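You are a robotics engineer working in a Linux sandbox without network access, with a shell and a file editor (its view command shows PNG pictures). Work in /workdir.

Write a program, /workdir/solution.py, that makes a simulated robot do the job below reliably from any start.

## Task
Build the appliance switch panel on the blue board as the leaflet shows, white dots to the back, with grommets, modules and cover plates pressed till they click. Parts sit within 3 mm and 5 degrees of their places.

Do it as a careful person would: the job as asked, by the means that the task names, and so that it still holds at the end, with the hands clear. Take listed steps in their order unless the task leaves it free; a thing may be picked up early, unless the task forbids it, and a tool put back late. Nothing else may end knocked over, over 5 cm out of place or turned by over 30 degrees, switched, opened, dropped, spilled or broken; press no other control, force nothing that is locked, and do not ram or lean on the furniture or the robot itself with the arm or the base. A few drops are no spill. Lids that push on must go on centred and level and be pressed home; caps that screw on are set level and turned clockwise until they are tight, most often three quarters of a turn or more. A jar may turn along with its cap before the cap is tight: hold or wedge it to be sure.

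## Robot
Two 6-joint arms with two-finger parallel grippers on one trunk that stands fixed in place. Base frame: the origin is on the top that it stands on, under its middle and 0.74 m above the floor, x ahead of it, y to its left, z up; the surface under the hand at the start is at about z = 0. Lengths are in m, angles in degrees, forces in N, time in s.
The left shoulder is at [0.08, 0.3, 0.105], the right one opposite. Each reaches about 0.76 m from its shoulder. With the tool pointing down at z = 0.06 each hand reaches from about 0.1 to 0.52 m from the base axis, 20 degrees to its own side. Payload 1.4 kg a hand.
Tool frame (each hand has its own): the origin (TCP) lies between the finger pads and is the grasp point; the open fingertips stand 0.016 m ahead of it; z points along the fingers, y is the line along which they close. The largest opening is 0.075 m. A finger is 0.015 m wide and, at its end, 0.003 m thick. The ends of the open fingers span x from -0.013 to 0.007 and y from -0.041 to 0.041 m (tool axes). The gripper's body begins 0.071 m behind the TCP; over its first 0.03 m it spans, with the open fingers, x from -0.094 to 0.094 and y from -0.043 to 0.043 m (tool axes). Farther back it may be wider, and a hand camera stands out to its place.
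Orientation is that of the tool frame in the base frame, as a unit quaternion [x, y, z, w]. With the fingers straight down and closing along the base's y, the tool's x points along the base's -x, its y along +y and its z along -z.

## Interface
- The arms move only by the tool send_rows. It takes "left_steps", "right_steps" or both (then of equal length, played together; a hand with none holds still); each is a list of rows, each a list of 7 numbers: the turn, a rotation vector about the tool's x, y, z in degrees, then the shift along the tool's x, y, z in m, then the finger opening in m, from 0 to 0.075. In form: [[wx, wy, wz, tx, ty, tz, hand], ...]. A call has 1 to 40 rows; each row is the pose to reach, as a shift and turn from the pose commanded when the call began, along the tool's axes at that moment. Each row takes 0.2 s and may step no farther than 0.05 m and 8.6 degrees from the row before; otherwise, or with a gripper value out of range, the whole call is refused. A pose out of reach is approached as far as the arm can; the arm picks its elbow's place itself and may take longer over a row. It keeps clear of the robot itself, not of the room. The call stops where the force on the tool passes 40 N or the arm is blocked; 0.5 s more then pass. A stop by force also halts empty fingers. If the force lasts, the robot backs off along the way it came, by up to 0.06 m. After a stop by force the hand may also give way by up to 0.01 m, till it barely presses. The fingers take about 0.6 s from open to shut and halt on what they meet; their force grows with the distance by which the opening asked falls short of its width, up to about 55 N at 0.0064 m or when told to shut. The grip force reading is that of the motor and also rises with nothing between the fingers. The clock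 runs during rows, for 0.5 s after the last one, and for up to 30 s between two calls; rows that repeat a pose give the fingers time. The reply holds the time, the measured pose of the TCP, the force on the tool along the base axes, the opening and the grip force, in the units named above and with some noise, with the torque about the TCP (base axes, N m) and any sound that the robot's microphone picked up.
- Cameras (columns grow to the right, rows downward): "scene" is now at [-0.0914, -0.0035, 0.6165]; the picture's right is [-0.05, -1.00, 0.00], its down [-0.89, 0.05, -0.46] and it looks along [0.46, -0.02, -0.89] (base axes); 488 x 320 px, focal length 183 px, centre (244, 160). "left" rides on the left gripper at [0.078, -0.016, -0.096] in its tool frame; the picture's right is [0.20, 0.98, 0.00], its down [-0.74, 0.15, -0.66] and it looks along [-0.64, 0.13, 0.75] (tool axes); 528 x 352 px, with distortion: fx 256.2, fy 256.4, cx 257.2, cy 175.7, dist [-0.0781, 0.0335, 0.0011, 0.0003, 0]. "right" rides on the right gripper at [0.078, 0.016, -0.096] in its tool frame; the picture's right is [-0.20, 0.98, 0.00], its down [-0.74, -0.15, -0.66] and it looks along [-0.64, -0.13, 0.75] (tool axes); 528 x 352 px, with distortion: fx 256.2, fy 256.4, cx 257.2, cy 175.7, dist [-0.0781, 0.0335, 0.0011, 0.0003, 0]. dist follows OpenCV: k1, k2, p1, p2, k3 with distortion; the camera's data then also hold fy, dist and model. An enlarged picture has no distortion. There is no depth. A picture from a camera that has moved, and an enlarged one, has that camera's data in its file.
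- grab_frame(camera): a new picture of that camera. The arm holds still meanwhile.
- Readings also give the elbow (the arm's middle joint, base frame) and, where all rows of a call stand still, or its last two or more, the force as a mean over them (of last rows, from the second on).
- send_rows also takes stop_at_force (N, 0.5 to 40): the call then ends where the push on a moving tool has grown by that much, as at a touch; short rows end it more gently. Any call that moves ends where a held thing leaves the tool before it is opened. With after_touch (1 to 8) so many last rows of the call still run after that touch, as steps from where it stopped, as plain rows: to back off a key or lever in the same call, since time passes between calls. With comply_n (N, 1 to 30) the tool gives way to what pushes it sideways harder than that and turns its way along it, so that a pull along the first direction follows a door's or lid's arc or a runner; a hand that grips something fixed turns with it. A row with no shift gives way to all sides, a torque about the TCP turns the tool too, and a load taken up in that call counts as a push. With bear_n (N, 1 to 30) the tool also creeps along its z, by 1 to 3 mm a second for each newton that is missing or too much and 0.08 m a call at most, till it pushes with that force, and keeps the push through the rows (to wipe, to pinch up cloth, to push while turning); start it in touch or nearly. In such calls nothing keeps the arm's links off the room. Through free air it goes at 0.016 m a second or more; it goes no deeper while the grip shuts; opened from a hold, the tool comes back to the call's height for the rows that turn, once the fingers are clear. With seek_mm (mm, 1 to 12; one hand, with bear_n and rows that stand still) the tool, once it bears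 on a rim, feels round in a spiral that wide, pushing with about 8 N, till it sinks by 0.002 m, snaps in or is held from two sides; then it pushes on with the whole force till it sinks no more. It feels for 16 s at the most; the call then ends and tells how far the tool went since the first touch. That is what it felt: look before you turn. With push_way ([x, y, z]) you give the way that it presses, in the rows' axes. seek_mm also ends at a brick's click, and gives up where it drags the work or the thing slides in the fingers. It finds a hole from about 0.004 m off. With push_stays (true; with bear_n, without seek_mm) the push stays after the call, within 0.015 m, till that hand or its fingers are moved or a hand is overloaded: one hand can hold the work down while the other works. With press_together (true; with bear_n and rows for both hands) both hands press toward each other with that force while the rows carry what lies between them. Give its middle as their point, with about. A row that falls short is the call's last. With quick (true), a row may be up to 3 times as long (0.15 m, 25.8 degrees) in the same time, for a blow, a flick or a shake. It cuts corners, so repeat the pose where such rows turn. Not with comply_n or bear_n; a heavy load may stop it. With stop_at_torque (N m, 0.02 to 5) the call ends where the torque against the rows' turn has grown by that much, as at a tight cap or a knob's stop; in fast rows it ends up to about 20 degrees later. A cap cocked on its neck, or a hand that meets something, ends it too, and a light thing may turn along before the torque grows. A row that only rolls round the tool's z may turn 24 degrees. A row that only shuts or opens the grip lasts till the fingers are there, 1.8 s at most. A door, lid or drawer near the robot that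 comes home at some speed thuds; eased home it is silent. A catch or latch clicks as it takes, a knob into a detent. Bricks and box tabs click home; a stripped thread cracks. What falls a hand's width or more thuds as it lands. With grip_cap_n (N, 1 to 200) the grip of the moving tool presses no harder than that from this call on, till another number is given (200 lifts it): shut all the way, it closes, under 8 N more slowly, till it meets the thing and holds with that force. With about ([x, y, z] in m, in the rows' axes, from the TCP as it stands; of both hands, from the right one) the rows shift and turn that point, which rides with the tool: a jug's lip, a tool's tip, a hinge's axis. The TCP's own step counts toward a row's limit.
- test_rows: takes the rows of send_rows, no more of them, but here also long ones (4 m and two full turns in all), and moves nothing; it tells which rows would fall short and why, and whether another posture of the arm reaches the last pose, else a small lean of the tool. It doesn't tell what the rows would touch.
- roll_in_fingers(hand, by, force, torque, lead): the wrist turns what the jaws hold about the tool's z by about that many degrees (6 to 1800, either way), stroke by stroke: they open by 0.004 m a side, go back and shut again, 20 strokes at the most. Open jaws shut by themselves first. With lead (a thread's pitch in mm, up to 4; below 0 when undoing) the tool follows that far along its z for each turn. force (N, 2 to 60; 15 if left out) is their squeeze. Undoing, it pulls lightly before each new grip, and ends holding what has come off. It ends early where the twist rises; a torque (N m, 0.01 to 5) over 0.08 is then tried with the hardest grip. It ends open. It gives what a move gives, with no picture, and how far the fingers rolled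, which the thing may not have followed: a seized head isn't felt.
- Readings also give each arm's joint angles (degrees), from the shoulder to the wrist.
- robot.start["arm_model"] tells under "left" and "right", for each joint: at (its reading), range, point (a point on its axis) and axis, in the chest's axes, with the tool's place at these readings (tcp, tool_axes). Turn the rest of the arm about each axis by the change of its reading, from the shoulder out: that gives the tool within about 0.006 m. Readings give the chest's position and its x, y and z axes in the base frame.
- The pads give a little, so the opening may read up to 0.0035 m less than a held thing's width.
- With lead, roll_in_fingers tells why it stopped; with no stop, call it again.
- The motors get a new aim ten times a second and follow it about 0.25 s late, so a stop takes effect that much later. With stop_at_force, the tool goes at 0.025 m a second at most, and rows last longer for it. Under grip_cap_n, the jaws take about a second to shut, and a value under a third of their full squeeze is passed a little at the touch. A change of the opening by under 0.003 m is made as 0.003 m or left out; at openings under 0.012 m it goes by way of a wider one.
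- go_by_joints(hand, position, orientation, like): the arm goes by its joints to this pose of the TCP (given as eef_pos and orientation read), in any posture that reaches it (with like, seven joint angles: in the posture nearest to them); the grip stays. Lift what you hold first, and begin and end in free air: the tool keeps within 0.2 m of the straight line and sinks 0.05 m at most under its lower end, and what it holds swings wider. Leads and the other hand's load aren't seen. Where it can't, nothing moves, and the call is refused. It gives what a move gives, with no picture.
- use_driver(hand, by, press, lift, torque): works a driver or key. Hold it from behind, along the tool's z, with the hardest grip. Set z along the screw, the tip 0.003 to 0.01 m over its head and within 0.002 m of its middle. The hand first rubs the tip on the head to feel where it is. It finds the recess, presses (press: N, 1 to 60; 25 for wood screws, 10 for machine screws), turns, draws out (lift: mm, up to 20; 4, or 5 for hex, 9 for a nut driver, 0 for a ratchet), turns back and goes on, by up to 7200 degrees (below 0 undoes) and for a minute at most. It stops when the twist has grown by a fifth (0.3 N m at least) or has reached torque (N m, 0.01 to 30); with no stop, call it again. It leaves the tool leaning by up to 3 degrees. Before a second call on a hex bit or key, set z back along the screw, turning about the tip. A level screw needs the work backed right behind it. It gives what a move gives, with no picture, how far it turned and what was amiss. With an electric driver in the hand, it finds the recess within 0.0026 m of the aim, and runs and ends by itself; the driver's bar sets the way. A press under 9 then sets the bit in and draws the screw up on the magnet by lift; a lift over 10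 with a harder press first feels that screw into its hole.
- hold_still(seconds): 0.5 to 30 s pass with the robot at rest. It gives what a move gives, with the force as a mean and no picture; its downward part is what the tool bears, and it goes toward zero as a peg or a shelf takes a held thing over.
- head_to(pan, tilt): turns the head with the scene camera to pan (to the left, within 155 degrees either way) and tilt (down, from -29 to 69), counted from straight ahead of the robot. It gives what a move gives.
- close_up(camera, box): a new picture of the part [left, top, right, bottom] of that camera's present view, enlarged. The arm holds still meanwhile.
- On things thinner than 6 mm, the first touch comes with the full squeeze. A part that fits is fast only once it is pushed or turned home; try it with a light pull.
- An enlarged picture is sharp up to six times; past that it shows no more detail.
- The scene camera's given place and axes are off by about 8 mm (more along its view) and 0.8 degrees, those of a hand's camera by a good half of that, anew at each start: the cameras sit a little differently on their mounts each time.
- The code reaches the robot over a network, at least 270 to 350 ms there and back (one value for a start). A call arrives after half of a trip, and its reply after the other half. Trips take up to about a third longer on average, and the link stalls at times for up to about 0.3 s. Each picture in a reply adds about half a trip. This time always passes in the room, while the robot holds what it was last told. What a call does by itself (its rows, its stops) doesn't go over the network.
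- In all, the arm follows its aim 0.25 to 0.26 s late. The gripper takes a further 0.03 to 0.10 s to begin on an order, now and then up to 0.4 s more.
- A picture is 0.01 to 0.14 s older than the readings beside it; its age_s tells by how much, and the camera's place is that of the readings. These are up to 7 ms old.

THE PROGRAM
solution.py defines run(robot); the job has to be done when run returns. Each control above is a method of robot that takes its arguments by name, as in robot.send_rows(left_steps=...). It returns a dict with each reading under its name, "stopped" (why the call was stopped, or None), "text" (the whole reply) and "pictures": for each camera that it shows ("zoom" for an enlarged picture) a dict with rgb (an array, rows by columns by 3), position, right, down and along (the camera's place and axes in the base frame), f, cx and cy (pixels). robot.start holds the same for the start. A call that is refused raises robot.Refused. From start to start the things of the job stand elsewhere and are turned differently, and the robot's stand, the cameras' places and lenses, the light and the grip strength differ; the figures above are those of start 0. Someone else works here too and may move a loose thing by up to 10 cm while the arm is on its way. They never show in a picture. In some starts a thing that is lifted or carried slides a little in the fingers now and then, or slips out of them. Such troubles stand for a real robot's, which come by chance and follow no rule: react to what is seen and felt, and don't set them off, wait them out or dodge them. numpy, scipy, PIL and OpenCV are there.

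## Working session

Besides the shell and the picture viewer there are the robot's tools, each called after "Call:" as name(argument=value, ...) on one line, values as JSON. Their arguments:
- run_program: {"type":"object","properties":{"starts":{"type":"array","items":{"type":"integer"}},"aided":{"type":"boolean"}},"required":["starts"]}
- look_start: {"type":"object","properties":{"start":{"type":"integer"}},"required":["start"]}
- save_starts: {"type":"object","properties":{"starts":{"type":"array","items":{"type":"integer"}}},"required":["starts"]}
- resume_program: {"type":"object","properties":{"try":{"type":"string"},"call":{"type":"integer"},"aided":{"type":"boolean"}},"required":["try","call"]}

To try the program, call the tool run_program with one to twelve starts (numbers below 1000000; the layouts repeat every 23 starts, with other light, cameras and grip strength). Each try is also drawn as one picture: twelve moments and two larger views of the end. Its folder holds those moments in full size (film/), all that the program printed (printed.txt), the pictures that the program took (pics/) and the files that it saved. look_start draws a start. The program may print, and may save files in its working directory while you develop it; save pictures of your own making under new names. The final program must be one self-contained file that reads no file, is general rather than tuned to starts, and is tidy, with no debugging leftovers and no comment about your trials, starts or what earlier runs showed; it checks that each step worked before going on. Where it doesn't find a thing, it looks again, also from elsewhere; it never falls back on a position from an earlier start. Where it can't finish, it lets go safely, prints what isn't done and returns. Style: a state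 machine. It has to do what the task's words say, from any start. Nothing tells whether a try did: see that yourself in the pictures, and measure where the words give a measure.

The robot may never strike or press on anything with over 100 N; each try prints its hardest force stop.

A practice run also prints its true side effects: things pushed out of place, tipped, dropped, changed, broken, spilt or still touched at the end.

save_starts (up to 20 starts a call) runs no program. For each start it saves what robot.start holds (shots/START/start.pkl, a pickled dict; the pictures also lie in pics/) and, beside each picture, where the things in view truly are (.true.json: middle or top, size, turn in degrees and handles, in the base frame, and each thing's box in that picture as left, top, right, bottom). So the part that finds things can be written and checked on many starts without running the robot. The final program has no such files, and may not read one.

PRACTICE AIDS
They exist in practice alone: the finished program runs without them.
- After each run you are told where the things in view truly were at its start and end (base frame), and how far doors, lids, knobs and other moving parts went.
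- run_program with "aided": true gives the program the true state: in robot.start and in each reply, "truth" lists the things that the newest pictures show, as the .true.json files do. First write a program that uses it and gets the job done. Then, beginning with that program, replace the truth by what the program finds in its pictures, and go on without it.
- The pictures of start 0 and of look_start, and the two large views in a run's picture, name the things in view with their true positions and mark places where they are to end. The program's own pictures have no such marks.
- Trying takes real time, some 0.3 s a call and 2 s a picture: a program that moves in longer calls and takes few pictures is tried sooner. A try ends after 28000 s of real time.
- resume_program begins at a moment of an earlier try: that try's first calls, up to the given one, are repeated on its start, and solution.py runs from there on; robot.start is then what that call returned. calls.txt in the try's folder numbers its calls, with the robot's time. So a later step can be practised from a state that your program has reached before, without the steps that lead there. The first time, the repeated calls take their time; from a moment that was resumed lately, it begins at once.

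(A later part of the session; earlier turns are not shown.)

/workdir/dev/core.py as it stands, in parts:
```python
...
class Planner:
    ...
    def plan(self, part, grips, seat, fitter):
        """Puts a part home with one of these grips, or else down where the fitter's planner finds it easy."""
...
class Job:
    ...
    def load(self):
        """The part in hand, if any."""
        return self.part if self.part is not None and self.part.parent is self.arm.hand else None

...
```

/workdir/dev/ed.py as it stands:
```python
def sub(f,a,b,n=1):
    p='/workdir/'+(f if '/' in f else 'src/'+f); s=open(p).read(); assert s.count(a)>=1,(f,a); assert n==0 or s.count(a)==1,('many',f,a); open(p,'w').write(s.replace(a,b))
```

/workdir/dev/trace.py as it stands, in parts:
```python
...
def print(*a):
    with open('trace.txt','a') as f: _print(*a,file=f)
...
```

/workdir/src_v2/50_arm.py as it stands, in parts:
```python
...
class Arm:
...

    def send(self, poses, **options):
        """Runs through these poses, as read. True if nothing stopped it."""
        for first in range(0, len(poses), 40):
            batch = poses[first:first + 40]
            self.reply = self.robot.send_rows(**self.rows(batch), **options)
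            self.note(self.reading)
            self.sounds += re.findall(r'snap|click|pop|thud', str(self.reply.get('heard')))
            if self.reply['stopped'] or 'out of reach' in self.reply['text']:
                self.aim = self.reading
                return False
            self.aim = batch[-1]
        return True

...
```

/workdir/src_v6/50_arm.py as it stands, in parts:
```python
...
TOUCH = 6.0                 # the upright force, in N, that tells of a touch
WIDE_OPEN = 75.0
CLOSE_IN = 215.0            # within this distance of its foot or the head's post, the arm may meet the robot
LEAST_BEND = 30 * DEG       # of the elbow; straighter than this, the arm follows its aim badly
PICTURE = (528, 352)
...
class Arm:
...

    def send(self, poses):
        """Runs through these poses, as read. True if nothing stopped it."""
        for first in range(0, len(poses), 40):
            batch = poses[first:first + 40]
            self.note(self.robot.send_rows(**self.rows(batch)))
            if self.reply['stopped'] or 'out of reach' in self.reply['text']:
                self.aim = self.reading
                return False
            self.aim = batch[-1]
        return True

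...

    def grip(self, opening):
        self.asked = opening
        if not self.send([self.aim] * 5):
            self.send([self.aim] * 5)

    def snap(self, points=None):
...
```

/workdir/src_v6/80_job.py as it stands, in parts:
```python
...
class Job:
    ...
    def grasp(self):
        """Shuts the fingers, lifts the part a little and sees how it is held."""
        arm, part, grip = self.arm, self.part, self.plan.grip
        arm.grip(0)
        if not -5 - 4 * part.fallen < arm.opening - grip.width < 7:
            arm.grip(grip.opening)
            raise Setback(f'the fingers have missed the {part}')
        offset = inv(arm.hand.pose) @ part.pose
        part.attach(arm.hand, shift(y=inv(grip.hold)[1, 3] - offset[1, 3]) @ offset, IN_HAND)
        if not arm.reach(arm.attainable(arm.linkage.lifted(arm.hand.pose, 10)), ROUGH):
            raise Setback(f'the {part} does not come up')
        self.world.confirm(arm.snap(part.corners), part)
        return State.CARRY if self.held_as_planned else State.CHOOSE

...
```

View /workdir/pics/m.png

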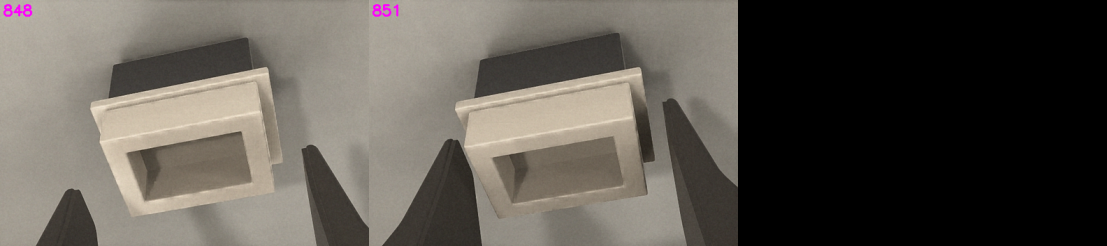

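```bash
cd /workdir/runs; grep -H "passed its limit" */trace.txt */printed.txt 2>/dev/null | grep ">>" | cut -c1-150 | head -30; cd ../dev; cat dbg.py | head -60; python3 - <<'E'
import pickle,numpy as np,glob
rows=[]
for d in sorted(glob.glob('/workdir/runs/0[23][0-9]_*/log.pkl')):
    if int(d.split('/')[-2][:3])<27: continue
    s,log=pickle.load(open(d,'rb')); last=None
    for i,(n,k,r,t) in enumerate(log):
        if n=='send_rows' and 'right_steps' in k:
            if t=='grasp' and last is not None and last[1]=='approach':
                rows.append((d.split('/')[-2],i,1e3*(r['right_eef_pos'][2]-last[0]['right_eef_pos'][2]),r['right_contact_force'][2],(r.get('right_mean force') or [0,0,0])[2],r['right_opening']*1e3,bool(r['stopped'])))
            last=(r,t)
print(len(rows)); a=np.array([r[2:] for r in rows],float)
print(np.percentile(a[:,0],[1,10,50,90,99]),np.percentile(a[:,2],[1,10,50,90,99]))
for r in sorted(rows,key=lambda r:-r[4])[:15]: print(r[0],r[1],np.round(r[2:],1))
E
```

```text
026_start0/trace.txt:   >> 644 stopped in row 1 (right hand): the force on the tool passed its limit at 40 N (the readings are from after the stop); t
026_start0/trace.txt:   >> 716 stopped in row 4 (right hand): the force on the tool passed its limit at 40 N (the readings are from after the stop); t
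027_start1/trace.txt:   >> 481 stopped in row 1 (right hand): the force on the tool passed its limit at 40 N (the readings are from after the stop); t
029_start27/trace.txt:   >> 471 stopped in row 2 (right hand): the force on the tool passed its limit at 40 N (the readings are from after the stop); 
029_start35/trace.txt:   >> 471 stopped in row 3 (right hand): the force on the tool passed its limit at 40 N (the readings are from after the stop); 
029_start37/trace.txt:   >> 222 stopped in row 1 (right hand): the force on the tool passed its limit at 40 N (the readings are from after the stop); 
029_start37/trace.txt:   >> 299 stopped in row 6 (right hand): the force on the tool passed its limit at 41 N (the readings are from after the stop); 
029_start37/trace.txt:   >> 515 stopped in row 1 (right hand): the force on the tool passed its limit at 40 N (the readings are from after the stop); 
032_start7/trace.txt:   >> 852 stopped in row 1 (right hand): the force on the tool passed its limit at 63 N (the readings are from after the stop); t
019_start7/printed.txt:   >> 111 send_rows stops so far: 1, the hardest at 42 N | stopped in row 4 (right hand): the force on the tool passed its limi
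019_start7/printed.txt:   >> 117 send_rows stops so far: 2, the hardest at 42 N | stopped in row 7 (right hand): the force on the tool passed its limi
019_start7/printed.txt:   >> 123 send_rows stops so far: 3, the hardest at 44 N | stopped in row 2 (right hand): the force on the tool passed its limi
019_start7/printed.txt:   >> 129 send_rows stops so far: 4, the hardest at 44 N | stopped in row 4 (right hand): the force on the tool passed its limi
022_start13/printed.txt:   >> 437 stopped in row 8 (right hand): the force on the tool passed its limit at 43 N (the readings are from after the stop)
import sys,pickle,time; sys.path.insert(0,'/workdir/dev')
from core import *
from sh import load,mont,rundir
np.set_printoptions(precision=2,suppress=True,linewidth=200)
U=np.r_[[1/DEG]*3,[1]*3]
def draw(view,items,scene=(),k=2,im=None):
    if im is None: im=cv2.resize((255*(view.rgb/255.)**.7).astype(np.uint8),None,fx=k,fy=k,interpolation=cv2.INTER_CUBIC)
    for sh,T in items:
        P,_,_=view.samples(sh,T,[s for s in scene if s[1] is not T])
        for x,y in np.round((view.project(P)+.5)*k-.5).astype(int): im[y,x]=(255,0,255); im[y,x+1]=(0,255,0); im[y+1,x]=(255,0,255); im[y+1,x+1]=(0,255,0)
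    return im
class Fake:
    def __init__(s,run): s.start,s.log=load(run); s.i=0
    def __getattr__(s,n):
        def f(**k):
            while s.log[s.i][0]!=n: s.i+=1
            s.i+=1; s.last=s.log[s.i-1][2]; return s.last
        return f
import glob
KN={k.name:k for k in KINDS+(STAND,)}
def shape_of(n): return KN[n].shape if isinstance(n,str) else hand_shape(round(n,1))
def guess_name(f):
    n=f['shape']
    if isinstance(n,str) or 'calibrate' in f['by']: return n
    return {220:'board',50:'yoke',59:'cover',34.6:'module',0:'grommet',24.5:'carrier',297:'leaflet'}.get(round(n,1),n)
KN['module']=FUSE
def fits(d):
    d=rundir(d); L=load(d.split('/')[-1])[1]; F=pickle.load(open(d+'/fits.pkl','rb')); V={}
    for f in F:
        f['pic']=list(L[f['i']][2]['pictures'].values())[0]; f['r']=Match(*f['r']); f['shape']=guess_name(f); f['sc']=[(shape_of(a),b) for a,b in f['scene']]; f['run']=d.split('/')[-1]
    return F
def job(run,i=None):
    """the job's state at the last checkpoint up to call i"""
    import core
    G=core.__dict__
    if '_load' not in G: exec(open('/workdir/dev/rec.py').read().replace('View.__init__,View.match=_init,_match',''),G)
    C=pickle.load(open(rundir(run)+'/chk.pkl','rb')); key=[k for k in C if i is None or k[0]<=i][-1]
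    class R: Refused=KeyError
    return G['_load'](C[key],R())
483
[-1.618 -0.6    0.     0.8    2.854] [-0.2318 -0.09    0.32    1.19    2.3622]
032_start7 852 [ 3.5  0.9 15.5 35.4  1. ]
030_start15 1080 [-0.8  6.6  6.2 27.9  0. ]
029_start37 515 [ 2.1  1.   5.9 35.4  1. ]
032_start23 1076 [-0.3  4.5  4.7 28.1  0. ]
032_start15 755 [ 2.3  2.6  2.6 35.4  0. ]
029_start41 463 [ 1.8  2.7  2.3 35.2  0. ]
027_start16 60 [-0.2  2.3  2.3 25.2  0. ]
030_start9 1142 [ 0.1  3.1  2.3 28.   0. ]
029_start41 190 [-0.1  2.7  2.3 49.3  0. ]
032_start15 912 [-0.3  1.9  2.2 18.   0. ]
027_start1 481 [ 2.4 -0.6  2.1 35.2  1. ]
029_start31 462 [-0.5  1.6  2.  35.1  0. ]
029_start37 222 [ 1.1  2.   1.9 35.1  1. ]
029_start35 642 [-0.1  1.2  1.7 28.1  0. ]
029_start38 597 [-0.2  2.4  1.7 17.9  0. ]
```

```bash
cd /workdir/dev; cat ed.py; python3 - <<'E'
from ed import sub
sub('50_arm.py','''WIDE_OPEN = 75.0
''','''WIDE_OPEN = 75.0
GENTLE, UNCAPPED = 12, 200      # limits of the grip, in N
''')
sub('50_arm.py','''    def send(self, poses):
''','''    def send(self, poses, **options):
''')
sub('50_arm.py','''self.robot.send_rows(**self.rows(batch)))''','''self.robot.send_rows(**self.rows(batch), **options))''')
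sub('50_arm.py','''    def grip(self, opening):
        self.asked = opening
        if not self.send([self.aim] * 5):
            self.send([self.aim] * 5)
''','''    def grip(self, opening, cap=UNCAPPED):
        self.asked = opening
        if not self.send([self.aim] * 5, grip_cap_n=cap):
            self.send([self.aim] * 5, grip_cap_n=cap)
''')
sub('80_job.py','''        """Shuts the fingers, lifts the part a little and sees how it is held."""
        arm, part, grip = self.arm, self.part, self.plan.grip
        arm.grip(0)
''','''        """Shuts the fingers, gently at first, lifts the part a little and sees how it is held."""
        arm, part, grip = self.arm, self.part, self.plan.grip
        arm.grip(0, GENTLE)
        arm.grip(0)
''')
E
cd ..; python3 dev/build.py rec.py opt.py trace.py; python3 -c "import solution"
```

```text
def sub(f,a,b,n=1):
    p='/workdir/'+(f if '/' in f else 'src/'+f); s=open(p).read(); assert s.count(a)>=1,(f,a); assert n==0 or s.count(a)==1,('many',f,a); open(p,'w').write(s.replace(a,b))
```

Call:
run_program(starts=[46,47,48,49,50,51,52,53,54,55,56,57])

```text
start 46: the program ran to its end; ended at 1793 s after 1176 calls; force stops 0; side effects: none; picture: runs/033_start46/film.png
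truly, at the start (base frame, m): blue mounting board middle [0.323, -0.138, 0.033], turned -93.0 degrees; grid yoke middle [0.131, 0.005, 0.004], turned -109.0 degrees; grid yoke middle [0.287, 0.116, 0.004], turned -114.0 degrees; brown fuse carrier middle [0.158, -0.27, 0.011], turned -90.0 degrees; black fuse carrier middle [0.151, -0.201, 0.011], turned -94.0 degrees; red fuse carrier middle [0.227, -0.284, 0.011], turned -89.0 degrees; brass cover plate middle [0.406, 0.078, 0.008], turned -84.0 degrees; cable grommet middle [0.5, -0.19, 0.008], turned -88.0 degrees; brass cover plate middle [0.496, 0.121, 0.008], turned -90.0 degrees; red switch module middle [0.401, -0.344, 0.019], turned -95.0 degrees; green switch module middle [0.293, -0.283, 0.019], turned -110.0 degrees; blue switch module middle [0.475, -0.418, 0.019], turned -118.0 degrees; yellow switch module middle [0.286, -0.397, 0.019], turned -88.0 degrees; grey blank module middle [0.405, -0.278, 0.018], turned -84.0 degrees; white fuse module middle [0.336, -0.347, 0.018], turned -92.0 degrees; white fuse module middle [0.373, -0.428, 0.018], turned -101.0 degrees
truly, at the end (base frame, m): blue mounting board middle [0.323, -0.138, 0.033], turned -93.0 degrees; brown fuse carrier middle [0.284, -0.122, 0.078], turned -93.0 degrees; black fuse carrier middle [0.282, -0.15, 0.078], turned -93.0 degrees; red fuse carrier middle [0.281, -0.178, 0.078], turned -93.0 degrees; brass cover plate middle [0.363, -0.14, 0.064], turned -93.0 degrees; brass cover plate middle [0.283, -0.136, 0.064], turned -93.0 degrees; red switch module middle [0.365, -0.098, 0.063], turned -94.0 degrees; green switch module middle [0.364, -0.126, 0.063], turned -94.0 degrees; blue switch module middle [0.362, -0.154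, 0.063], turned -94.0 degrees; yellow switch module middle [0.361, -0.182, 0.063], turned -93.0 degrees; grey blank module middle [0.285, -0.094, 0.062], turned -93.0 degrees; white fuse module middle [0.284, -0.122, 0.062], turned -93.0 degrees; white fuse module middle [0.281, -0.178, 0.062], turned -93.0 degrees; white fuse module middle [0.282, -0.15, 0.062], turned -93.0 degrees; walnut parquet block middle [0.23, 0.3, 0.009], turned -90.0 degrees; black sample frame middle [0.326, 0.54, 0.018], turned -90.0 degrees
fitted 17 calls 1176

start 47: the program ran to its end; ended at 1519 s after 964 calls; force stops 0; side effects: none; picture: runs/033_start47/film.png
truly, at the start (base frame, m): blue mounting board middle [0.371, -0.151, 0.033], turned -90.0 degrees; grid yoke middle [0.163, 0.058, 0.004], turned -78.0 degrees; grid yoke middle [0.284, 0.059, 0.004], turned -100.0 degrees; black fuse carrier middle [0.144, -0.175, 0.011], turned -111.0 degrees; red fuse carrier middle [0.145, -0.282, 0.011], turned -113.0 degrees; brass cover plate middle [0.406, 0.07, 0.008], turned -85.0 degrees; cable grommet middle [0.432, -0.286, 0.008], turned -83.0 degrees; brass cover plate middle [0.512, 0.117, 0.008], turned -88.0 degrees; red switch module middle [0.388, -0.343, 0.019], turned -91.0 degrees; green switch module middle [0.223, -0.221, 0.019], turned -89.0 degrees; blue switch module middle [0.455, -0.333, 0.019], turned -101.0 degrees; yellow switch module middle [0.3, -0.385, 0.019], turned -94.0 degrees; grey blank module middle [0.369, -0.293, 0.018], turned -94.0 degrees; white fuse module middle [0.304, -0.294, 0.018], turned -100.0 degrees; white fuse module middle [0.379, -0.398, 0.018], turned -81.0 degrees; white fuse module middle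 [0.358, -0.484, 0.018], turned -65.0 degrees
truly, at the end (base frame, m): blue mounting board middle [0.368, -0.154, 0.033], turned -89.0 degrees; brown fuse carrier middle [0.329, -0.14, 0.078], turned -90.0 degrees; black fuse carrier middle [0.328, -0.169, 0.078], turned -89.0 degrees; red fuse carrier middle [0.329, -0.197, 0.078], turned -88.0 degrees; brass cover plate middle [0.408, -0.153, 0.064], turned -88.0 degrees; brass cover plate middle [0.328, -0.155, 0.064], turned -88.0 degrees; red switch module middle [0.408, -0.111, 0.063], turned -88.0 degrees; green switch module middle [0.408, -0.139, 0.063], turned -89.0 degrees; blue switch module middle [0.409, -0.167, 0.063], turned -88.0 degrees; yellow switch module middle [0.409, -0.195, 0.063], turned -88.0 degrees; grey blank module middle [0.328, -0.113, 0.062], turned -89.0 degrees; white fuse module middle [0.328, -0.141, 0.062], turned -89.0 degrees; white fuse module middle [0.329, -0.169, 0.062], turned -88.0 degrees; white fuse module middle [0.329, -0.197, 0.062], turned -88.0 degrees; walnut parquet block middle [0.23, 0.3, 0.009], turned -90.0 degrees; black sample frame middle [0.326, 0.54, 0.018], turned -90.0 degrees
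fitted 17 calls 964

start 48: the program ran to its end; ended at 1425 s after 901 calls; force stops 3, the hardest at 41 N; side effects: none; picture: runs/033_start48/film.png
truly, at the start (base frame, m): blue mounting board middle [0.323, -0.12, 0.033], turned -88.0 degrees; grid yoke middle [0.192, 0.08, 0.004], turned -91.0 degrees; grid yoke middle [0.28, 0.12, 0.004], turned -105.0 degrees; black fuse carrier middle [0.155, -0.261, 0.011], turned -54.0 degrees; red fuse carrier middle [0.179, -0.326, 0.011], turned -53.0 degrees; brass cover plate middle [0.399, 0.081, 0.008], turned -88.0 degrees; cable grommet middle [0.457, -0.274, 0.008], turned -94.0 degrees; brass cover plate middle [0.494, 0.122, 0.008], turned -97.0 degrees; red switch module middle [0.458, -0.333, 0.019], turned -83.0 degrees; green switch module middle [0.315, -0.267, 0.019], turned -113.0 degrees; blue switch module middle [0.408, -0.451, 0.019], turned -127.0 degrees; yellow switch module middle [0.312, -0.399, 0.019], turned -83.0 degrees; grey blank module middle [0.397, -0.268, 0.018], turned -90.0 degrees; white fuse module middle [0.305, -0.348, 0.018], turned -101.0 degrees; white fuse module middle [0.39, -0.345, 0.018], turned -82.0 degrees; white fuse module middle [0.323, -0.477, 0.018], turned -89.0 degrees
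truly, at the end (base frame, m): blue mounting board middle [0.325, -0.12, 0.033], turned -89.0 degrees; brown fuse carrier middle [0.284, -0.106, 0.078], turned -88.0 degrees; black fuse carrier middle [0.285, -0.134, 0.078], turned -89.0 degrees; red fuse carrier middle [0.285, -0.162, 0.078], turned -88.0 degrees; brass cover plate middle [0.365, -0.119, 0.064], turned -89.0 degrees; brass cover plate middle [0.285, -0.121, 0.064], turned -89.0 degrees; red switch module middle [0.364, -0.077, 0.063], turned -88.0 degrees; green switch module middle [0.364, -0.105, 0.063], turned -88.0 degrees; blue switch module middle [0.365, -0.133, 0.063], turned -88.0 degrees; yellow switch module middle [0.366, -0.161, 0.063], turned -88.0 degrees; grey blank module middle [0.284, -0.079, 0.062], turned -88.0 degrees; white fuse module middle [0.284, -0.107, 0.062], turned -88.0 degrees; white fuse module middle [0.286, -0.163, 0.062], turned -88.0 degrees; white fuse module middle [0.285, -0.135, 0.062], turned -89.0 degrees; walnut parquet block middle [0.23, 0.3, 0.009], turned -90.0 degrees; walnut parquet block middle [0.3, 0.3, 0.009], turned -90.0 degrees
fitted 17 calls 901

start 49: the program ran to its end; ended at 2693 s after 1244 calls; force stops 0; side effects: none; picture: runs/033_start49/film.png
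truly, at the start (base frame, m): blue mounting board middle [0.339, -0.136, 0.033], turned -88.0 degrees; grid yoke middle [0.104, -0.018, 0.004], turned -108.0 degrees; grid yoke middle [0.264, 0.082, 0.004], turned -86.0 degrees; black fuse carrier middle [0.175, -0.161, 0.011], turned -104.0 degrees; red fuse carrier middle [0.217, -0.317, 0.011], turned -113.0 degrees; brass cover plate middle [0.398, 0.078, 0.008], turned -86.0 degrees; cable grommet middle [0.404, -0.278, 0.008], turned -113.0 degrees; brass cover plate middle [0.488, 0.093, 0.008], turned -85.0 degrees; red switch module middle [0.477, -0.339, 0.019], turned -65.0 degrees; green switch module middle [0.322, -0.271, 0.019], turned -96.0 degrees; blue switch module middle [0.501, -0.414, 0.019], turned -61.0 degrees; yellow switch module middle [0.319, -0.392, 0.019], turned -114.0 degrees; grey blank module middle [0.391, -0.325, 0.018], turned -88.0 degrees; white fuse module middle [0.298, -0.321, 0.018], turned -75.0 degrees; white fuse module middle [0.406, -0.377, 0.018], turned -109.0 degrees; white fuse module middle [0.335, -0.442, 0.018], turned -89.0 degrees
truly, at the end (base frame, m): blue mounting board middle [0.339, -0.136, 0.033], turned -88.0 degrees; grid yoke middle [0.379, -0.134, 0.06], turned -88.0 degrees; grid yoke middle [0.299, -0.138, 0.06], turned -88.0 degrees; brown fuse carrier middle [0.235, -0.387, 0.011], turned -55.0 degrees; black fuse carrier middle [0.175, -0.161, 0.011], turned -104.0 degrees; red fuse carrier middle [0.217, -0.317, 0.011], turned -113.0 degrees; brass cover plate middle [0.398, 0.078, 0.008], turned -86.0 degrees; brass cover plate middle [0.488, 0.093, 0.008], turned -85.0 degrees; red switch module middle [0.377, -0.093, 0.063], turned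 -88.0 degrees; green switch module middle [0.378, -0.121, 0.063], turned -88.0 degrees; blue switch module middle [0.379, -0.149, 0.063], turned -88.0 degrees; yellow switch module middle [0.38, -0.177, 0.063], turned -88.0 degrees; grey blank module middle [0.297, -0.095, 0.062], turned -88.0 degrees; white fuse module middle [0.298, -0.123, 0.062], turned -88.0 degrees; white fuse module middle [0.3, -0.179, 0.062], turned -88.0 degrees; white fuse module middle [0.299, -0.151, 0.062], turned -88.0 degrees
fitted 12 calls 1244

start 50: the program ran to its end; ended at 822 s after 532 calls; force stops 15, the hardest at 42 N; side effects: none; picture: runs/033_start50/film.png
truly, at the start (base frame, m): blue mounting board middle [0.362, -0.135, 0.033], turned -89.0 degrees; grid yoke middle [0.173, -0.013, 0.004], turned -126.0 degrees; grid yoke middle [0.308, 0.063, 0.004], turned -76.0 degrees; black fuse carrier middle [0.114, -0.177, 0.011], turned -93.0 degrees; red fuse carrier middle [0.172, -0.343, 0.011], turned -126.0 degrees; cable grommet middle [0.24, -0.445, 0.008], turned -113.0 degrees; brass cover plate middle [0.405, 0.1, 0.008], turned -97.0 degrees; cable grommet middle [0.474, -0.297, 0.008], turned -105.0 degrees; brass cover plate middle [0.49, 0.075, 0.008], turned -90.0 degrees; red switch module middle [0.413, -0.342, 0.019], turned -110.0 degrees; green switch module middle [0.194, -0.212, 0.019], turned -91.0 degrees; blue switch module middle [0.479, -0.443, 0.019], turned -73.0 degrees; yellow switch module middle [0.324, -0.391, 0.019], turned -95.0 degrees; grey blank module middle [0.386, -0.277, 0.018], turned -85.0 degrees; white fuse module middle [0.315, -0.336, 0.018], turned -61.0 degrees; white fuse module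 middle [0.4, -0.419, 0.018], turned -96.0 degrees
truly, at the end (base frame, m): blue mounting board middle [0.362, -0.135, 0.033], turned -89.0 degrees; grid yoke middle [0.173, -0.013, 0.004], turned -126.0 degrees; grid yoke middle [0.308, 0.063, 0.004], turned -76.0 degrees; black fuse carrier middle [0.114, -0.177, 0.011], turned -93.0 degrees; red fuse carrier middle [0.172, -0.343, 0.011], turned -126.0 degrees; brass cover plate middle [0.405, 0.1, 0.008], turned -97.0 degrees; cable grommet middle [0.247, -0.444, 0.008], turned -52.0 degrees; brass cover plate middle [0.49, 0.075, 0.008], turned -90.0 degrees; red switch module middle [0.413, -0.342, 0.019], turned -110.0 degrees; green switch module middle [0.194, -0.212, 0.019], turned -91.0 degrees; blue switch module middle [0.479, -0.443, 0.019], turned -73.0 degrees; yellow switch module middle [0.324, -0.391, 0.019], turned -95.0 degrees; grey blank module middle [0.386, -0.277, 0.018], turned -85.0 degrees; white fuse module middle [0.315, -0.336, 0.018], turned -61.0 degrees; white fuse module middle [0.4, -0.419, 0.018], turned -96.0 degrees; white fuse module middle [0.328, -0.451, 0.018], turned -106.0 degrees
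fitted 1 calls 532

start 51: the program ran to its end; ended at 1413 s after 914 calls; force stops 0; side effects: none; picture: runs/033_start51/film.png
truly, at the start (base frame, m): blue mounting board middle [0.359, -0.126, 0.033], turned -89.0 degrees; grid yoke middle [0.135, 0.02, 0.004], turned -92.0 degrees; grid yoke middle [0.263, 0.066, 0.004], turned -89.0 degrees; black fuse carrier middle [0.142, -0.175, 0.011], turned -86.0 degrees; red fuse carrier middle [0.243, -0.334, 0.011], turned -118.0 degrees; cable grommet middle [0.125, -0.442, 0.008], turned -82.0 degrees; brass cover plate middle [0.396, 0.08, 0.008], turned -81.0 degrees; cable grommet middle [0.454, -0.292, 0.008], turned -62.0 degrees; brass cover plate middle [0.518, 0.082, 0.008], turned -109.0 degrees; red switch module middle [0.375, -0.338, 0.019], turned -108.0 degrees; green switch module middle [0.302, -0.269, 0.019], turned -102.0 degrees; yellow switch module middle [0.29, -0.395, 0.019], turned -75.0 degrees; grey blank module middle [0.395, -0.276, 0.018], turned -82.0 degrees; white fuse module middle [0.311, -0.317, 0.018], turned -95.0 degrees; white fuse module middle [0.386, -0.421, 0.018], turned -109.0 degrees; white fuse module middle [0.323, -0.445, 0.018], turned -91.0 degrees
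truly, at the end (base frame, m): blue mounting board middle [0.359, -0.126, 0.033], turned -88.0 degrees; brown fuse carrier middle [0.318, -0.114, 0.078], turned -87.0 degrees; black fuse carrier middle [0.319, -0.141, 0.078], turned -87.0 degrees; red fuse carrier middle [0.32, -0.169, 0.078], turned -87.0 degrees; brass cover plate middle [0.399, -0.125, 0.064], turned -88.0 degrees; brass cover plate middle [0.319, -0.127, 0.064], turned -88.0 degrees; red switch module middle [0.398, -0.083, 0.063], turned -88.0 degrees; green switch module middle [0.398, -0.111, 0.063], turned -88.0 degrees; blue switch module middle [0.399, -0.139, 0.063], turned -88.0 degrees; yellow switch module middle [0.4, -0.167, 0.063], turned -88.0 degrees; grey blank module middle [0.318, -0.085, 0.062], turned -88.0 degrees; white fuse module middle [0.319, -0.113, 0.062], turned -87.0 degrees; white fuse module middle [0.32, -0.169, 0.062], turned -88.0 degrees; white fuse module middle [0.319, -0.141, 0.062], turned -88.0 degrees; walnut parquet block middle [0.23, 0.3, 0.009], turned -90.0 degrees; black sample frame middle [0.326, 0.54, 0.018], turned -90.0 degrees
fitted 17 calls 914

start 52: the program ran to its end; ended at 1369 s after 888 calls; force stops 0; side effects: none; picture: runs/033_start52/film.png
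truly, at the start (base frame, m): blue mounting board middle [0.35, -0.135, 0.033], turned -98.0 degrees; grid yoke middle [0.132, -0.037, 0.004], turned -92.0 degrees; grid yoke middle [0.251, 0.099, 0.004], turned -75.0 degrees; black fuse carrier middle [0.148, -0.177, 0.011], turned -105.0 degrees; red fuse carrier middle [0.235, -0.285, 0.011], turned -115.0 degrees; cable grommet middle [0.204, -0.355, 0.008], turned -117.0 degrees; brass cover plate middle [0.392, 0.122, 0.008], turned -95.0 degrees; cable grommet middle [0.504, -0.255, 0.008], turned -102.0 degrees; brass cover plate middle [0.478, 0.117, 0.008], turned -93.0 degrees; red switch module middle [0.431, -0.339, 0.019], turned -81.0 degrees; green switch module middle [0.315, -0.296, 0.019], turned -93.0 degrees; blue switch module middle [0.478, -0.446, 0.019], turned -65.0 degrees; yellow switch module middle [0.306, -0.408, 0.019], turned -85.0 degrees; grey blank module middle [0.404, -0.292, 0.018], turned -87.0 degrees; white fuse module middle [0.305, -0.35, 0.018], turned -102.0 degrees; white fuse module middle [0.388, -0.432, 0.018], turned -100.0 degrees
truly, at the end (base frame, m): blue mounting board middle [0.349, -0.134, 0.033], turned -98.0 degrees; brown fuse carrier middle [0.312, -0.115, 0.078], turned -98.0 degrees; black fuse carrier middle [0.309, -0.142, 0.078], turned -98.0 degrees; red fuse carrier middle [0.304, -0.17, 0.078], turned -97.0 degrees; brass cover plate middle [0.389, -0.14, 0.064], turned -98.0 degrees; brass cover plate middle [0.31, -0.129, 0.064], turned -98.0 degrees; red switch module middle [0.395, -0.098, 0.063], turned -98.0 degrees; green switch module middle [0.391, -0.126, 0.063], turned -98.0 degrees; blue switch module middle [0.387, -0.154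, 0.063], turned -98.0 degrees; yellow switch module middle [0.383, -0.182, 0.063], turned -98.0 degrees; grey blank module middle [0.316, -0.087, 0.062], turned -98.0 degrees; white fuse module middle [0.312, -0.115, 0.062], turned -98.0 degrees; white fuse module middle [0.308, -0.143, 0.062], turned -98.0 degrees; white fuse module middle [0.304, -0.17, 0.062], turned -97.0 degrees; walnut parquet block middle [0.23, 0.3, 0.009], turned -90.0 degrees; black sample frame middle [0.326, 0.54, 0.018], turned -90.0 degrees
fitted 17 calls 888

start 53: the program ran to its end; ended at 803 s after 538 calls; force stops 15, the hardest at 44 N; side effects: none; picture: runs/033_start53/film.png
truly, at the start (base frame, m): blue mounting board middle [0.321, -0.143, 0.033], turned -96.0 degrees; grid yoke middle [0.187, 0.059, 0.004], turned -80.0 degrees; grid yoke middle [0.276, 0.114, 0.004], turned -95.0 degrees; brown fuse carrier middle [0.315, -0.441, 0.011], turned -83.0 degrees; black fuse carrier middle [0.126, -0.19, 0.011], turned -98.0 degrees; red fuse carrier middle [0.235, -0.341, 0.011], turned -90.0 degrees; brass cover plate middle [0.402, 0.061, 0.008], turned -92.0 degrees; cable grommet middle [0.502, -0.27, 0.008], turned -107.0 degrees; brass cover plate middle [0.484, 0.085, 0.008], turned -87.0 degrees; red switch module middle [0.422, -0.328, 0.019], turned -91.0 degrees; green switch module middle [0.309, -0.285, 0.019], turned -90.0 degrees; blue switch module middle [0.484, -0.363, 0.019], turned -88.0 degrees; yellow switch module middle [0.308, -0.398, 0.019], turned -93.0 degrees; grey blank module middle [0.481, -0.208, 0.018], turned -61.0 degrees; white fuse module middle [0.294, -0.34, 0.018], turned -65.0 degrees; white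 fuse module middle [0.41, -0.38, 0.018], turned -119.0 degrees
truly, at the end (base frame, m): blue mounting board middle [0.321, -0.145, 0.033], turned -95.0 degrees; grid yoke middle [0.187, 0.059, 0.004], turned -80.0 degrees; grid yoke middle [0.276, 0.114, 0.004], turned -95.0 degrees; brown fuse carrier middle [0.315, -0.441, 0.011], turned -83.0 degrees; black fuse carrier middle [0.126, -0.19, 0.011], turned -98.0 degrees; red fuse carrier middle [0.235, -0.341, 0.011], turned -90.0 degrees; brass cover plate middle [0.402, 0.061, 0.008], turned -92.0 degrees; cable grommet middle [0.359, -0.328, 0.008], turned 11.0 degrees; brass cover plate middle [0.484, 0.085, 0.008], turned -87.0 degrees; red switch module middle [0.422, -0.328, 0.019], turned -91.0 degrees; green switch module middle [0.309, -0.285, 0.019], turned -90.0 degrees; blue switch module middle [0.484, -0.363, 0.019], turned -88.0 degrees; yellow switch module middle [0.308, -0.398, 0.019], turned -93.0 degrees; grey blank module middle [0.481, -0.208, 0.018], turned -61.0 degrees; white fuse module middle [0.293, -0.34, 0.018], turned -65.0 degrees; white fuse module middle [0.41, -0.38, 0.018], turned -119.0 degrees
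fitted 1 calls 538

start 54: the program ran to its end; ended at 1444 s after 952 calls; force stops 1, the hardest at 41 N; side effects: none; picture: runs/033_start54/film.png
truly, at the start (base frame, m): blue mounting board middle [0.328, -0.128, 0.033], turned -95.0 degrees; grid yoke middle [0.148, 0.075, 0.004], turned -61.0 degrees; grid yoke middle [0.294, 0.106, 0.004], turned -111.0 degrees; black fuse carrier middle [0.138, -0.239, 0.011], turned -105.0 degrees; cable grommet middle [0.29, -0.492, 0.008], turned -107.0 degrees; brass cover plate middle [0.396, 0.081, 0.008], turned -90.0 degrees; cable grommet middle [0.473, -0.27, 0.008], turned -87.0 degrees; brass cover plate middle [0.49, 0.075, 0.008], turned -90.0 degrees; red switch module middle [0.386, -0.331, 0.019], turned -94.0 degrees; green switch module middle [0.307, -0.28, 0.019], turned -78.0 degrees; blue switch module middle [0.477, -0.441, 0.019], turned -87.0 degrees; yellow switch module middle [0.307, -0.404, 0.019], turned -84.0 degrees; grey blank module middle [0.387, -0.279, 0.018], turned -89.0 degrees; white fuse module middle [0.303, -0.351, 0.018], turned -86.0 degrees; white fuse module middle [0.496, -0.338, 0.018], turned -76.0 degrees; white fuse module middle [0.396, -0.496, 0.018], turned -120.0 degrees
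truly, at the end (base frame, m): blue mounting board middle [0.327, -0.128, 0.033], turned -95.0 degrees; brown fuse carrier middle [0.289, -0.11, 0.078], turned -94.0 degrees; black fuse carrier middle [0.286, -0.137, 0.078], turned -95.0 degrees; red fuse carrier middle [0.283, -0.166, 0.078], turned -96.0 degrees; brass cover plate middle [0.367, -0.131, 0.064], turned -95.0 degrees; brass cover plate middle [0.288, -0.124, 0.064], turned -95.0 degrees; red switch module middle [0.371, -0.09, 0.063], turned -95.0 degrees; green switch module middle [0.368, -0.117, 0.063], turned -95.0 degrees; blue switch module middle [0.366, -0.145, 0.063], turned -95.0 degrees; yellow switch module middle [0.363, -0.173, 0.063], turned -94.0 degrees; grey blank module middle [0.291, -0.082, 0.062], turned -95.0 degrees; white fuse module middle [0.289, -0.11, 0.062], turned -95.0 degrees; white fuse module middle [0.284, -0.166, 0.062], turned -95.0 degrees; white fuse module middle [0.286, -0.138, 0.062], turned -95.0 degrees; walnut parquet block middle [0.23, 0.3, 0.009], turned -90.0 degrees; black sample frame middle [0.326, 0.54, 0.018], turned -90.0 degrees
fitted 17 calls 952

start 55: the program ran to its end; ended at 1454 s after 837 calls; force stops 1, the hardest at 40 N; side effects: none; picture: runs/033_start55/film.png
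truly, at the start (base frame, m): blue mounting board middle [0.284, -0.142, 0.033], turned -85.0 degrees; grid yoke middle [0.171, 0.079, 0.004], turned -108.0 degrees; grid yoke middle [0.281, 0.106, 0.004], turned -93.0 degrees; black fuse carrier middle [0.24, -0.283, 0.011], turned -85.0 degrees; cable grommet middle [0.192, -0.487, 0.008], turned -92.0 degrees; brass cover plate middle [0.406, 0.1, 0.008], turned -97.0 degrees; cable grommet middle [0.433, -0.15, 0.008], turned -90.0 degrees; brass cover plate middle [0.537, 0.079, 0.008], turned -92.0 degrees; red switch module middle [0.419, -0.334, 0.019], turned -73.0 degrees; green switch module middle [0.445, -0.196, 0.019], turned -101.0 degrees; blue switch module middle [0.334, -0.504, 0.019], turned -85.0 degrees; yellow switch module middle [0.318, -0.4, 0.019], turned -95.0 degrees; grey blank module middle [0.379, -0.284, 0.018], turned -89.0 degrees; white fuse module middle [0.305, -0.323, 0.018], turned -93.0 degrees; white fuse module middle [0.399, -0.415, 0.018], turned -96.0 degrees; white fuse module middle [0.29, -0.445, 0.018], turned -87.0 degrees
truly, at the end (base frame, m): blue mounting board middle [0.282, -0.144, 0.033], turned -85.0 degrees; brown fuse carrier middle [0.241, -0.134, 0.078], turned -85.0 degrees; black fuse carrier middle [0.244, -0.162, 0.078], turned -84.0 degrees; red fuse carrier middle [0.246, -0.19, 0.078], turned -85.0 degrees; brass cover plate middle [0.322, -0.141, 0.064], turned -85.0 degrees; brass cover plate middle [0.242, -0.148, 0.064], turned -84.0 degrees; red switch module middle [0.318, -0.099, 0.063], turned -85.0 degrees; green switch module middle [0.321, -0.127, 0.063], turned -85.0 degrees; blue switch module middle [0.323, -0.154, 0.063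], turned -84.0 degrees; yellow switch module middle [0.326, -0.182, 0.063], turned -85.0 degrees; grey blank module middle [0.239, -0.106, 0.062], turned -85.0 degrees; white fuse module middle [0.241, -0.134, 0.062], turned -85.0 degrees; white fuse module middle [0.246, -0.19, 0.062], turned -85.0 degrees; white fuse module middle [0.244, -0.162, 0.062], turned -85.0 degrees; walnut parquet block middle [0.23, 0.3, 0.009], turned -90.0 degrees; black sample frame middle [0.326, 0.54, 0.018], turned -90.0 degrees
fitted 17 calls 837

start 56: the program ran to its end; ended at 1679 s after 965 calls; force stops 0; side effects: none; picture: runs/033_start56/film.png
truly, at the start (base frame, m): blue mounting board middle [0.342, -0.149, 0.033], turned -90.0 degrees; grid yoke middle [0.18, 0.044, 0.004], turned -71.0 degrees; grid yoke middle [0.278, 0.116, 0.004], turned -84.0 degrees; black fuse carrier middle [0.174, -0.207, 0.011], turned -108.0 degrees; red fuse carrier middle [0.153, -0.276, 0.011], turned -65.0 degrees; cable grommet middle [0.125, -0.442, 0.008], turned -94.0 degrees; brass cover plate middle [0.395, 0.102, 0.008], turned -85.0 degrees; cable grommet middle [0.492, -0.266, 0.008], turned -92.0 degrees; brass cover plate middle [0.487, 0.056, 0.008], turned -97.0 degrees; red switch module middle [0.408, -0.338, 0.019], turned -74.0 degrees; green switch module middle [0.319, -0.294, 0.019], turned -79.0 degrees; blue switch module middle [0.483, -0.379, 0.019], turned -126.0 degrees; yellow switch module middle [0.313, -0.396, 0.019], turned -69.0 degrees; grey blank module middle [0.402, -0.28, 0.018], turned -91.0 degrees; white fuse module middle [0.291, -0.346, 0.018], turned -86.0 degrees; white fuse module middle [0.388, -0.414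, 0.018], turned -111.0 degrees
truly, at the end (base frame, m): blue mounting board middle [0.34, -0.147, 0.033], turned -89.0 degrees; brown fuse carrier middle [0.299, -0.134, 0.078], turned -90.0 degrees; black fuse carrier middle [0.3, -0.162, 0.078], turned -89.0 degrees; red fuse carrier middle [0.3, -0.19, 0.078], turned -88.0 degrees; brass cover plate middle [0.38, -0.147, 0.064], turned -89.0 degrees; brass cover plate middle [0.3, -0.148, 0.064], turned -89.0 degrees; red switch module middle [0.379, -0.105, 0.063], turned -89.0 degrees; green switch module middle [0.38, -0.133, 0.063], turned -89.0 degrees; blue switch module middle [0.38, -0.161, 0.063], turned -89.0 degrees; yellow switch module middle [0.381, -0.189, 0.063], turned -89.0 degrees; grey blank module middle [0.299, -0.106, 0.062], turned -89.0 degrees; white fuse module middle [0.3, -0.134, 0.062], turned -89.0 degrees; white fuse module middle [0.301, -0.19, 0.062], turned -89.0 degrees; white fuse module middle [0.3, -0.162, 0.062], turned -89.0 degrees; walnut parquet block middle [0.23, 0.3, 0.009], turned -90.0 degrees; black sample frame middle [0.326, 0.54, 0.018], turned -90.0 degrees
fitted 17 calls 965

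start 57: the program ran to its end; ended at 1653 s after 1052 calls; force stops 8, the hardest at 42 N; side effects: none; picture: runs/033_start57/film.png
truly, at the start (base frame, m): blue mounting board middle [0.313, -0.134, 0.033], turned -96.0 degrees; grid yoke middle [0.137, 0.044, 0.004], turned -78.0 degrees; grid yoke middle [0.273, 0.084, 0.004], turned -78.0 degrees; black fuse carrier middle [0.148, -0.224, 0.011], turned -65.0 degrees; red fuse carrier middle [0.258, -0.338, 0.011], turned -75.0 degrees; cable grommet middle [0.16, -0.471, 0.008], turned -110.0 degrees; brass cover plate middle [0.393, 0.082, 0.008], turned -99.0 degrees; cable grommet middle [0.415, -0.29, 0.008], turned -121.0 degrees; brass cover plate middle [0.487, 0.021, 0.008], turned -88.0 degrees; red switch module middle [0.418, -0.348, 0.019], turned -84.0 degrees; green switch module middle [0.312, -0.285, 0.019], turned -80.0 degrees; blue switch module middle [0.44, -0.465, 0.019], turned -92.0 degrees; yellow switch module middle [0.303, -0.404, 0.019], turned -91.0 degrees; grey blank module middle [0.498, -0.21, 0.018], turned -72.0 degrees; white fuse module middle [0.314, -0.355, 0.018], turned -95.0 degrees; white fuse module middle [0.374, -0.422, 0.018], turned -86.0 degrees
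truly, at the end (base frame, m): blue mounting board middle [0.313, -0.134, 0.033], turned -96.0 degrees; brown fuse carrier middle [0.274, -0.116, 0.078], turned -96.0 degrees; black fuse carrier middle [0.271, -0.144, 0.078], turned -96.0 degrees; red fuse carrier middle [0.269, -0.172, 0.078], turned -95.0 degrees; brass cover plate middle [0.352, -0.139, 0.064], turned -96.0 degrees; brass cover plate middle [0.273, -0.13, 0.064], turned -96.0 degrees; red switch module middle [0.357, -0.097, 0.063], turned -96.0 degrees; green switch module middle [0.354, -0.125, 0.063], turned -95.0 degrees; blue switch module middle [0.351, -0.152, 0.063], turned -95.0 degrees; yellow switch module middle [0.348, -0.18, 0.063], turned -96.0 degrees; grey blank module middle [0.277, -0.088, 0.062], turned -96.0 degrees; white fuse module middle [0.274, -0.116, 0.062], turned -96.0 degrees; white fuse module middle [0.268, -0.172, 0.062], turned -95.0 degrees; white fuse module middle [0.271, -0.144, 0.062], turned -97.0 degrees; walnut parquet block middle [0.23, 0.3, 0.009], turned -90.0 degrees; black sample frame middle [0.326, 0.54, 0.018], turned -90.0 degrees
fitted 17 calls 1052
```

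```bash
cd /workdir/dev; export OMP_NUM_THREADS=1; python3 brief.py 033:50 0 260 | cut -c1-2500; echo; python3 brief.py 033:53 0 260 | cut -c1-2500; echo;  python3 brief.py 033:49 560 900 | cut -c1-1500
```

```text
 0:pre 2:sea
61 black grommet at [ 234. -450. -0.] c(o24 x-0.7 z0.3 r0) 78:ali... 86:ins (-0.2 0.3 0.7) SNAP F19
99 black grommet at [ 469. -303. -0.] c(o25 x0.0 z0.0 r0) 115:ali... 123:ins (-0.3 0.7 0.9) <>> 137 stopped in row 3 (right hand): the force on the tool passed its limit at 42 N (the readings are from after the stop)> <PRESS: the black grommet does not click> 139:rec 140:sea c(o24 x0.0 z0.0 r0) 143:ali.... 151:ins (-0.4 0.9 0.7) <>> 167 stopped in row 3 (right hand): the force on the tool passed its limit at 42 N (the readings are from after the stop)> <PRESS: the black grommet does not click> 169:rec 170:sea c(o24 x0.0 z0.0 r0) 173:ali... 178:ins (-0.5 0.7 0.7) <>> 191 stopped in row 3 (right hand): the force on the tool passed its limit at 41 N (the readings are from after the stop)> <PRESS: the black grommet does not click> 193:rec 194:sea c(o24 x0.0 z0.0 r0) 197:ali... 203:ins (-0.1 0.4 0.7) <>> 216 stopped in row 3 (right hand): the force on the tool passed its limit at 41 N (the readings are from after the stop)> <PRESS: the black grommet does not click> 218:rec 219:sea c(o24 x0.0 z0.0 r0) 222:ali... 230:ins (-0.4 0.9 0.7) <>> 243 stopped in row 3 (right hand): the force on the tool passed its limit at 40 N (the readings are from after the stop)> <PRESS: the black grommet does not click> 245:rec 246:sea c(o24 x0.0 z0.0 r0) 249:ali... 256:ins (0.0 0.6 0.8) <>> 269 stopped in row 2 (right hand): the force on the tool passed its limit at 40 N (the readings are from after the stop)> <PRESS: the black grommet does not click>

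 0:pre 2:sea
57 black grommet at [ 225. -408. 0.] c(o24 x0.7 z-0.7 r0) 71:ali.... 78:ins (-0.3 -0.1 1.6) SNAP F14
91 black grommet at [ 501. -273. 0.] side 119 c(o26 x0.0 z0.0 r0) 115:ali... 120:ins (-0.2 -0.2 1.3) <>> 134 stopped in row 3 (right hand): the force on the tool passed its limit at 40 N (the readings are from after the stop)> <PRESS: the black grommet does not click> 136:rec 137:sea c(o26 x0.0 z0.0 r0) 140:ali... 148:ins (0.1 -0.3 1.2) <>> 161 stopped in row 3 (right hand): the force on the tool passed its limit at 42 N (the readings are from after the stop)> <PRESS: the black grommet does not click> 163:rec 164:sea c(o26 x0.0 z0.0 r0) 167:ali.... 176:ins (-0.3 0.1 1.3) <>> 191 stopped in row 2 (right hand): the force on the tool passed its limit at 42 N (the readings are from after the stop)> <PRESS: the black grommet does not click> 193:rec 194:sea c(o26 x0.0 z0.0 r0) 197:ali... 202:ins (-0.0 -0.4 1.2) <>> 216 stopped in row 2 (right hand): the force on the tool passed its limit at 41 N (the readings are from after the stop)> <PRESS: the black grommet does not click> 218:rec 219:sea c(o26 x0.0 z0.0 r0) 222:ali... 230:ins (-0.1 0.1 1.4) <>> 244 stopped in row 3 (right hand): the force on the tool passed its limit at 41 N (the readings are from after the stop)> <PRESS: the black grommet does not click> 246:rec 247:sea c(o26 x0.0 z0.0 r0) 250:ali... 259:ins (-0.3 0.2 1.4)

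 c(o41 x0.0 z0.0 r0) 570:ali... 575:ins (0.4 0.4 1.5) SNAP F19
594 white fuse at [ 398. -370. -0.] c(o35 x-1.4 z0.5 r1) 614:ali... 620:ins (0.5 0.0 1.6) SNAP F26 <>> 637 stopped in row 5 (right hand): the held thing left the tool> 639:swa 649:sea <missing ['brown carrier']> 685:hun <L691 1.77 t27 1.63 t34 1.61 t28 @296,272,15> <L698 1.64 t11 1.61 t5 1.55 t6 @233,234,10> <L705 1.59 t17 1.57 t20 1.49 t11 @233,236,6> <L712 1.72 t26 1.66 t2 1.60 t14 @213,240,11> <L720 1.73 t28 1.58 t34 1.58 t32 @210,240,16> <L727 1.71 t19 1.56 t14 @217,239,14> <L734 1.62 t18 1.53 t19 1.49 t13 @232,236,9> <L741 1.75 t29 1.75 t28 1.63 t33 @230,240,18> <L748 1.78 t27 1.73 t28 @212,241,18> 749:sea
768 brown carrier at [212. 236. 9.] side 90 lean 11 RELAY LEFT FALLEN t27 w18 pick15 put12 ->t0 [270. 0.] <APPROACH: the brown carrier is not where it was> 772:rec 773:swa 778:sea 778:hun <L784 1.62 t4 1.60 t3 1.46 t12 @208,238,13> <L791 1.64 t27 1.64 t4 1.60 t29 @229,244,9> <L798 1.60 t40 1.59 t3 1.57 t34 @212,247,15> <L805 1.58 t2 1.57 t22 1.52 t11 @204,234,17> <L812 1.77 t41 1.70 t40 1.61 t45 @231,250,11> <L819 1.64 t1 1.56 t22 1.54 t5 @207,238,14> <L826 1.61 t28 1.60 t41 1.56 t32 @233,242,10> 828:sea
828 brown carrier at [234. 237. 1.] side -90 lean 29 RELAY FALLEN t2 w18 pick31 put30 ->t0 [ 330. -270.] <APPROACH: the brown carrier is not where it was> 832:rec 833:sea 833:hun <L840 1.59 t22 1.58 t3 1.54 t3 @213,239,12> <L847 1.59 t2 1.58 t32 1.56 t3 @227,231,13> <L854 1.62 t42 1.60 t6 1.58 t5 @210,245,18> <L861 1.62 t34 1.56 t23 1.51 t18 @211,240,16> <L868 1.73 t41 1.64 t38 1.62 t4 @232,244,13> <L875 1.62 t2 1.56 t22 1.49 t10 @207,239,12> <L882 1.60 t43 1.59 t3 1.57 t33 @213,237,14> 884:sea
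884 brown carrier at [233. 237. -1.] side 90 lean 30 RELAY FALLEN t3 w18 pick28 put30 ->t0 [ 330. -270.] <APPROACH: the brown carrier is not where it was> 888:rec 889:sea 889:hun <L895 1.61 t2 1.61 t22 1.57 t4 @209,238,9> <L902 1.58 t2 1.56 t40 1.55 t45 @228,230,11> <L909 1.62 t4 1.62 t1 1.60 t45 @207,234,15> <L916 1.66 t2 1.54 t23 1.52 t23 @207,237,12> <L923 1.74 t40 1.66 t36 1.61 t4 @225,239,13> <L930 1.60 t2 1.55 t7 1.55 t6 @206,238,14> <L937 1.63 t3 1.62 t41 1.61 t31 @227,230,10>
```

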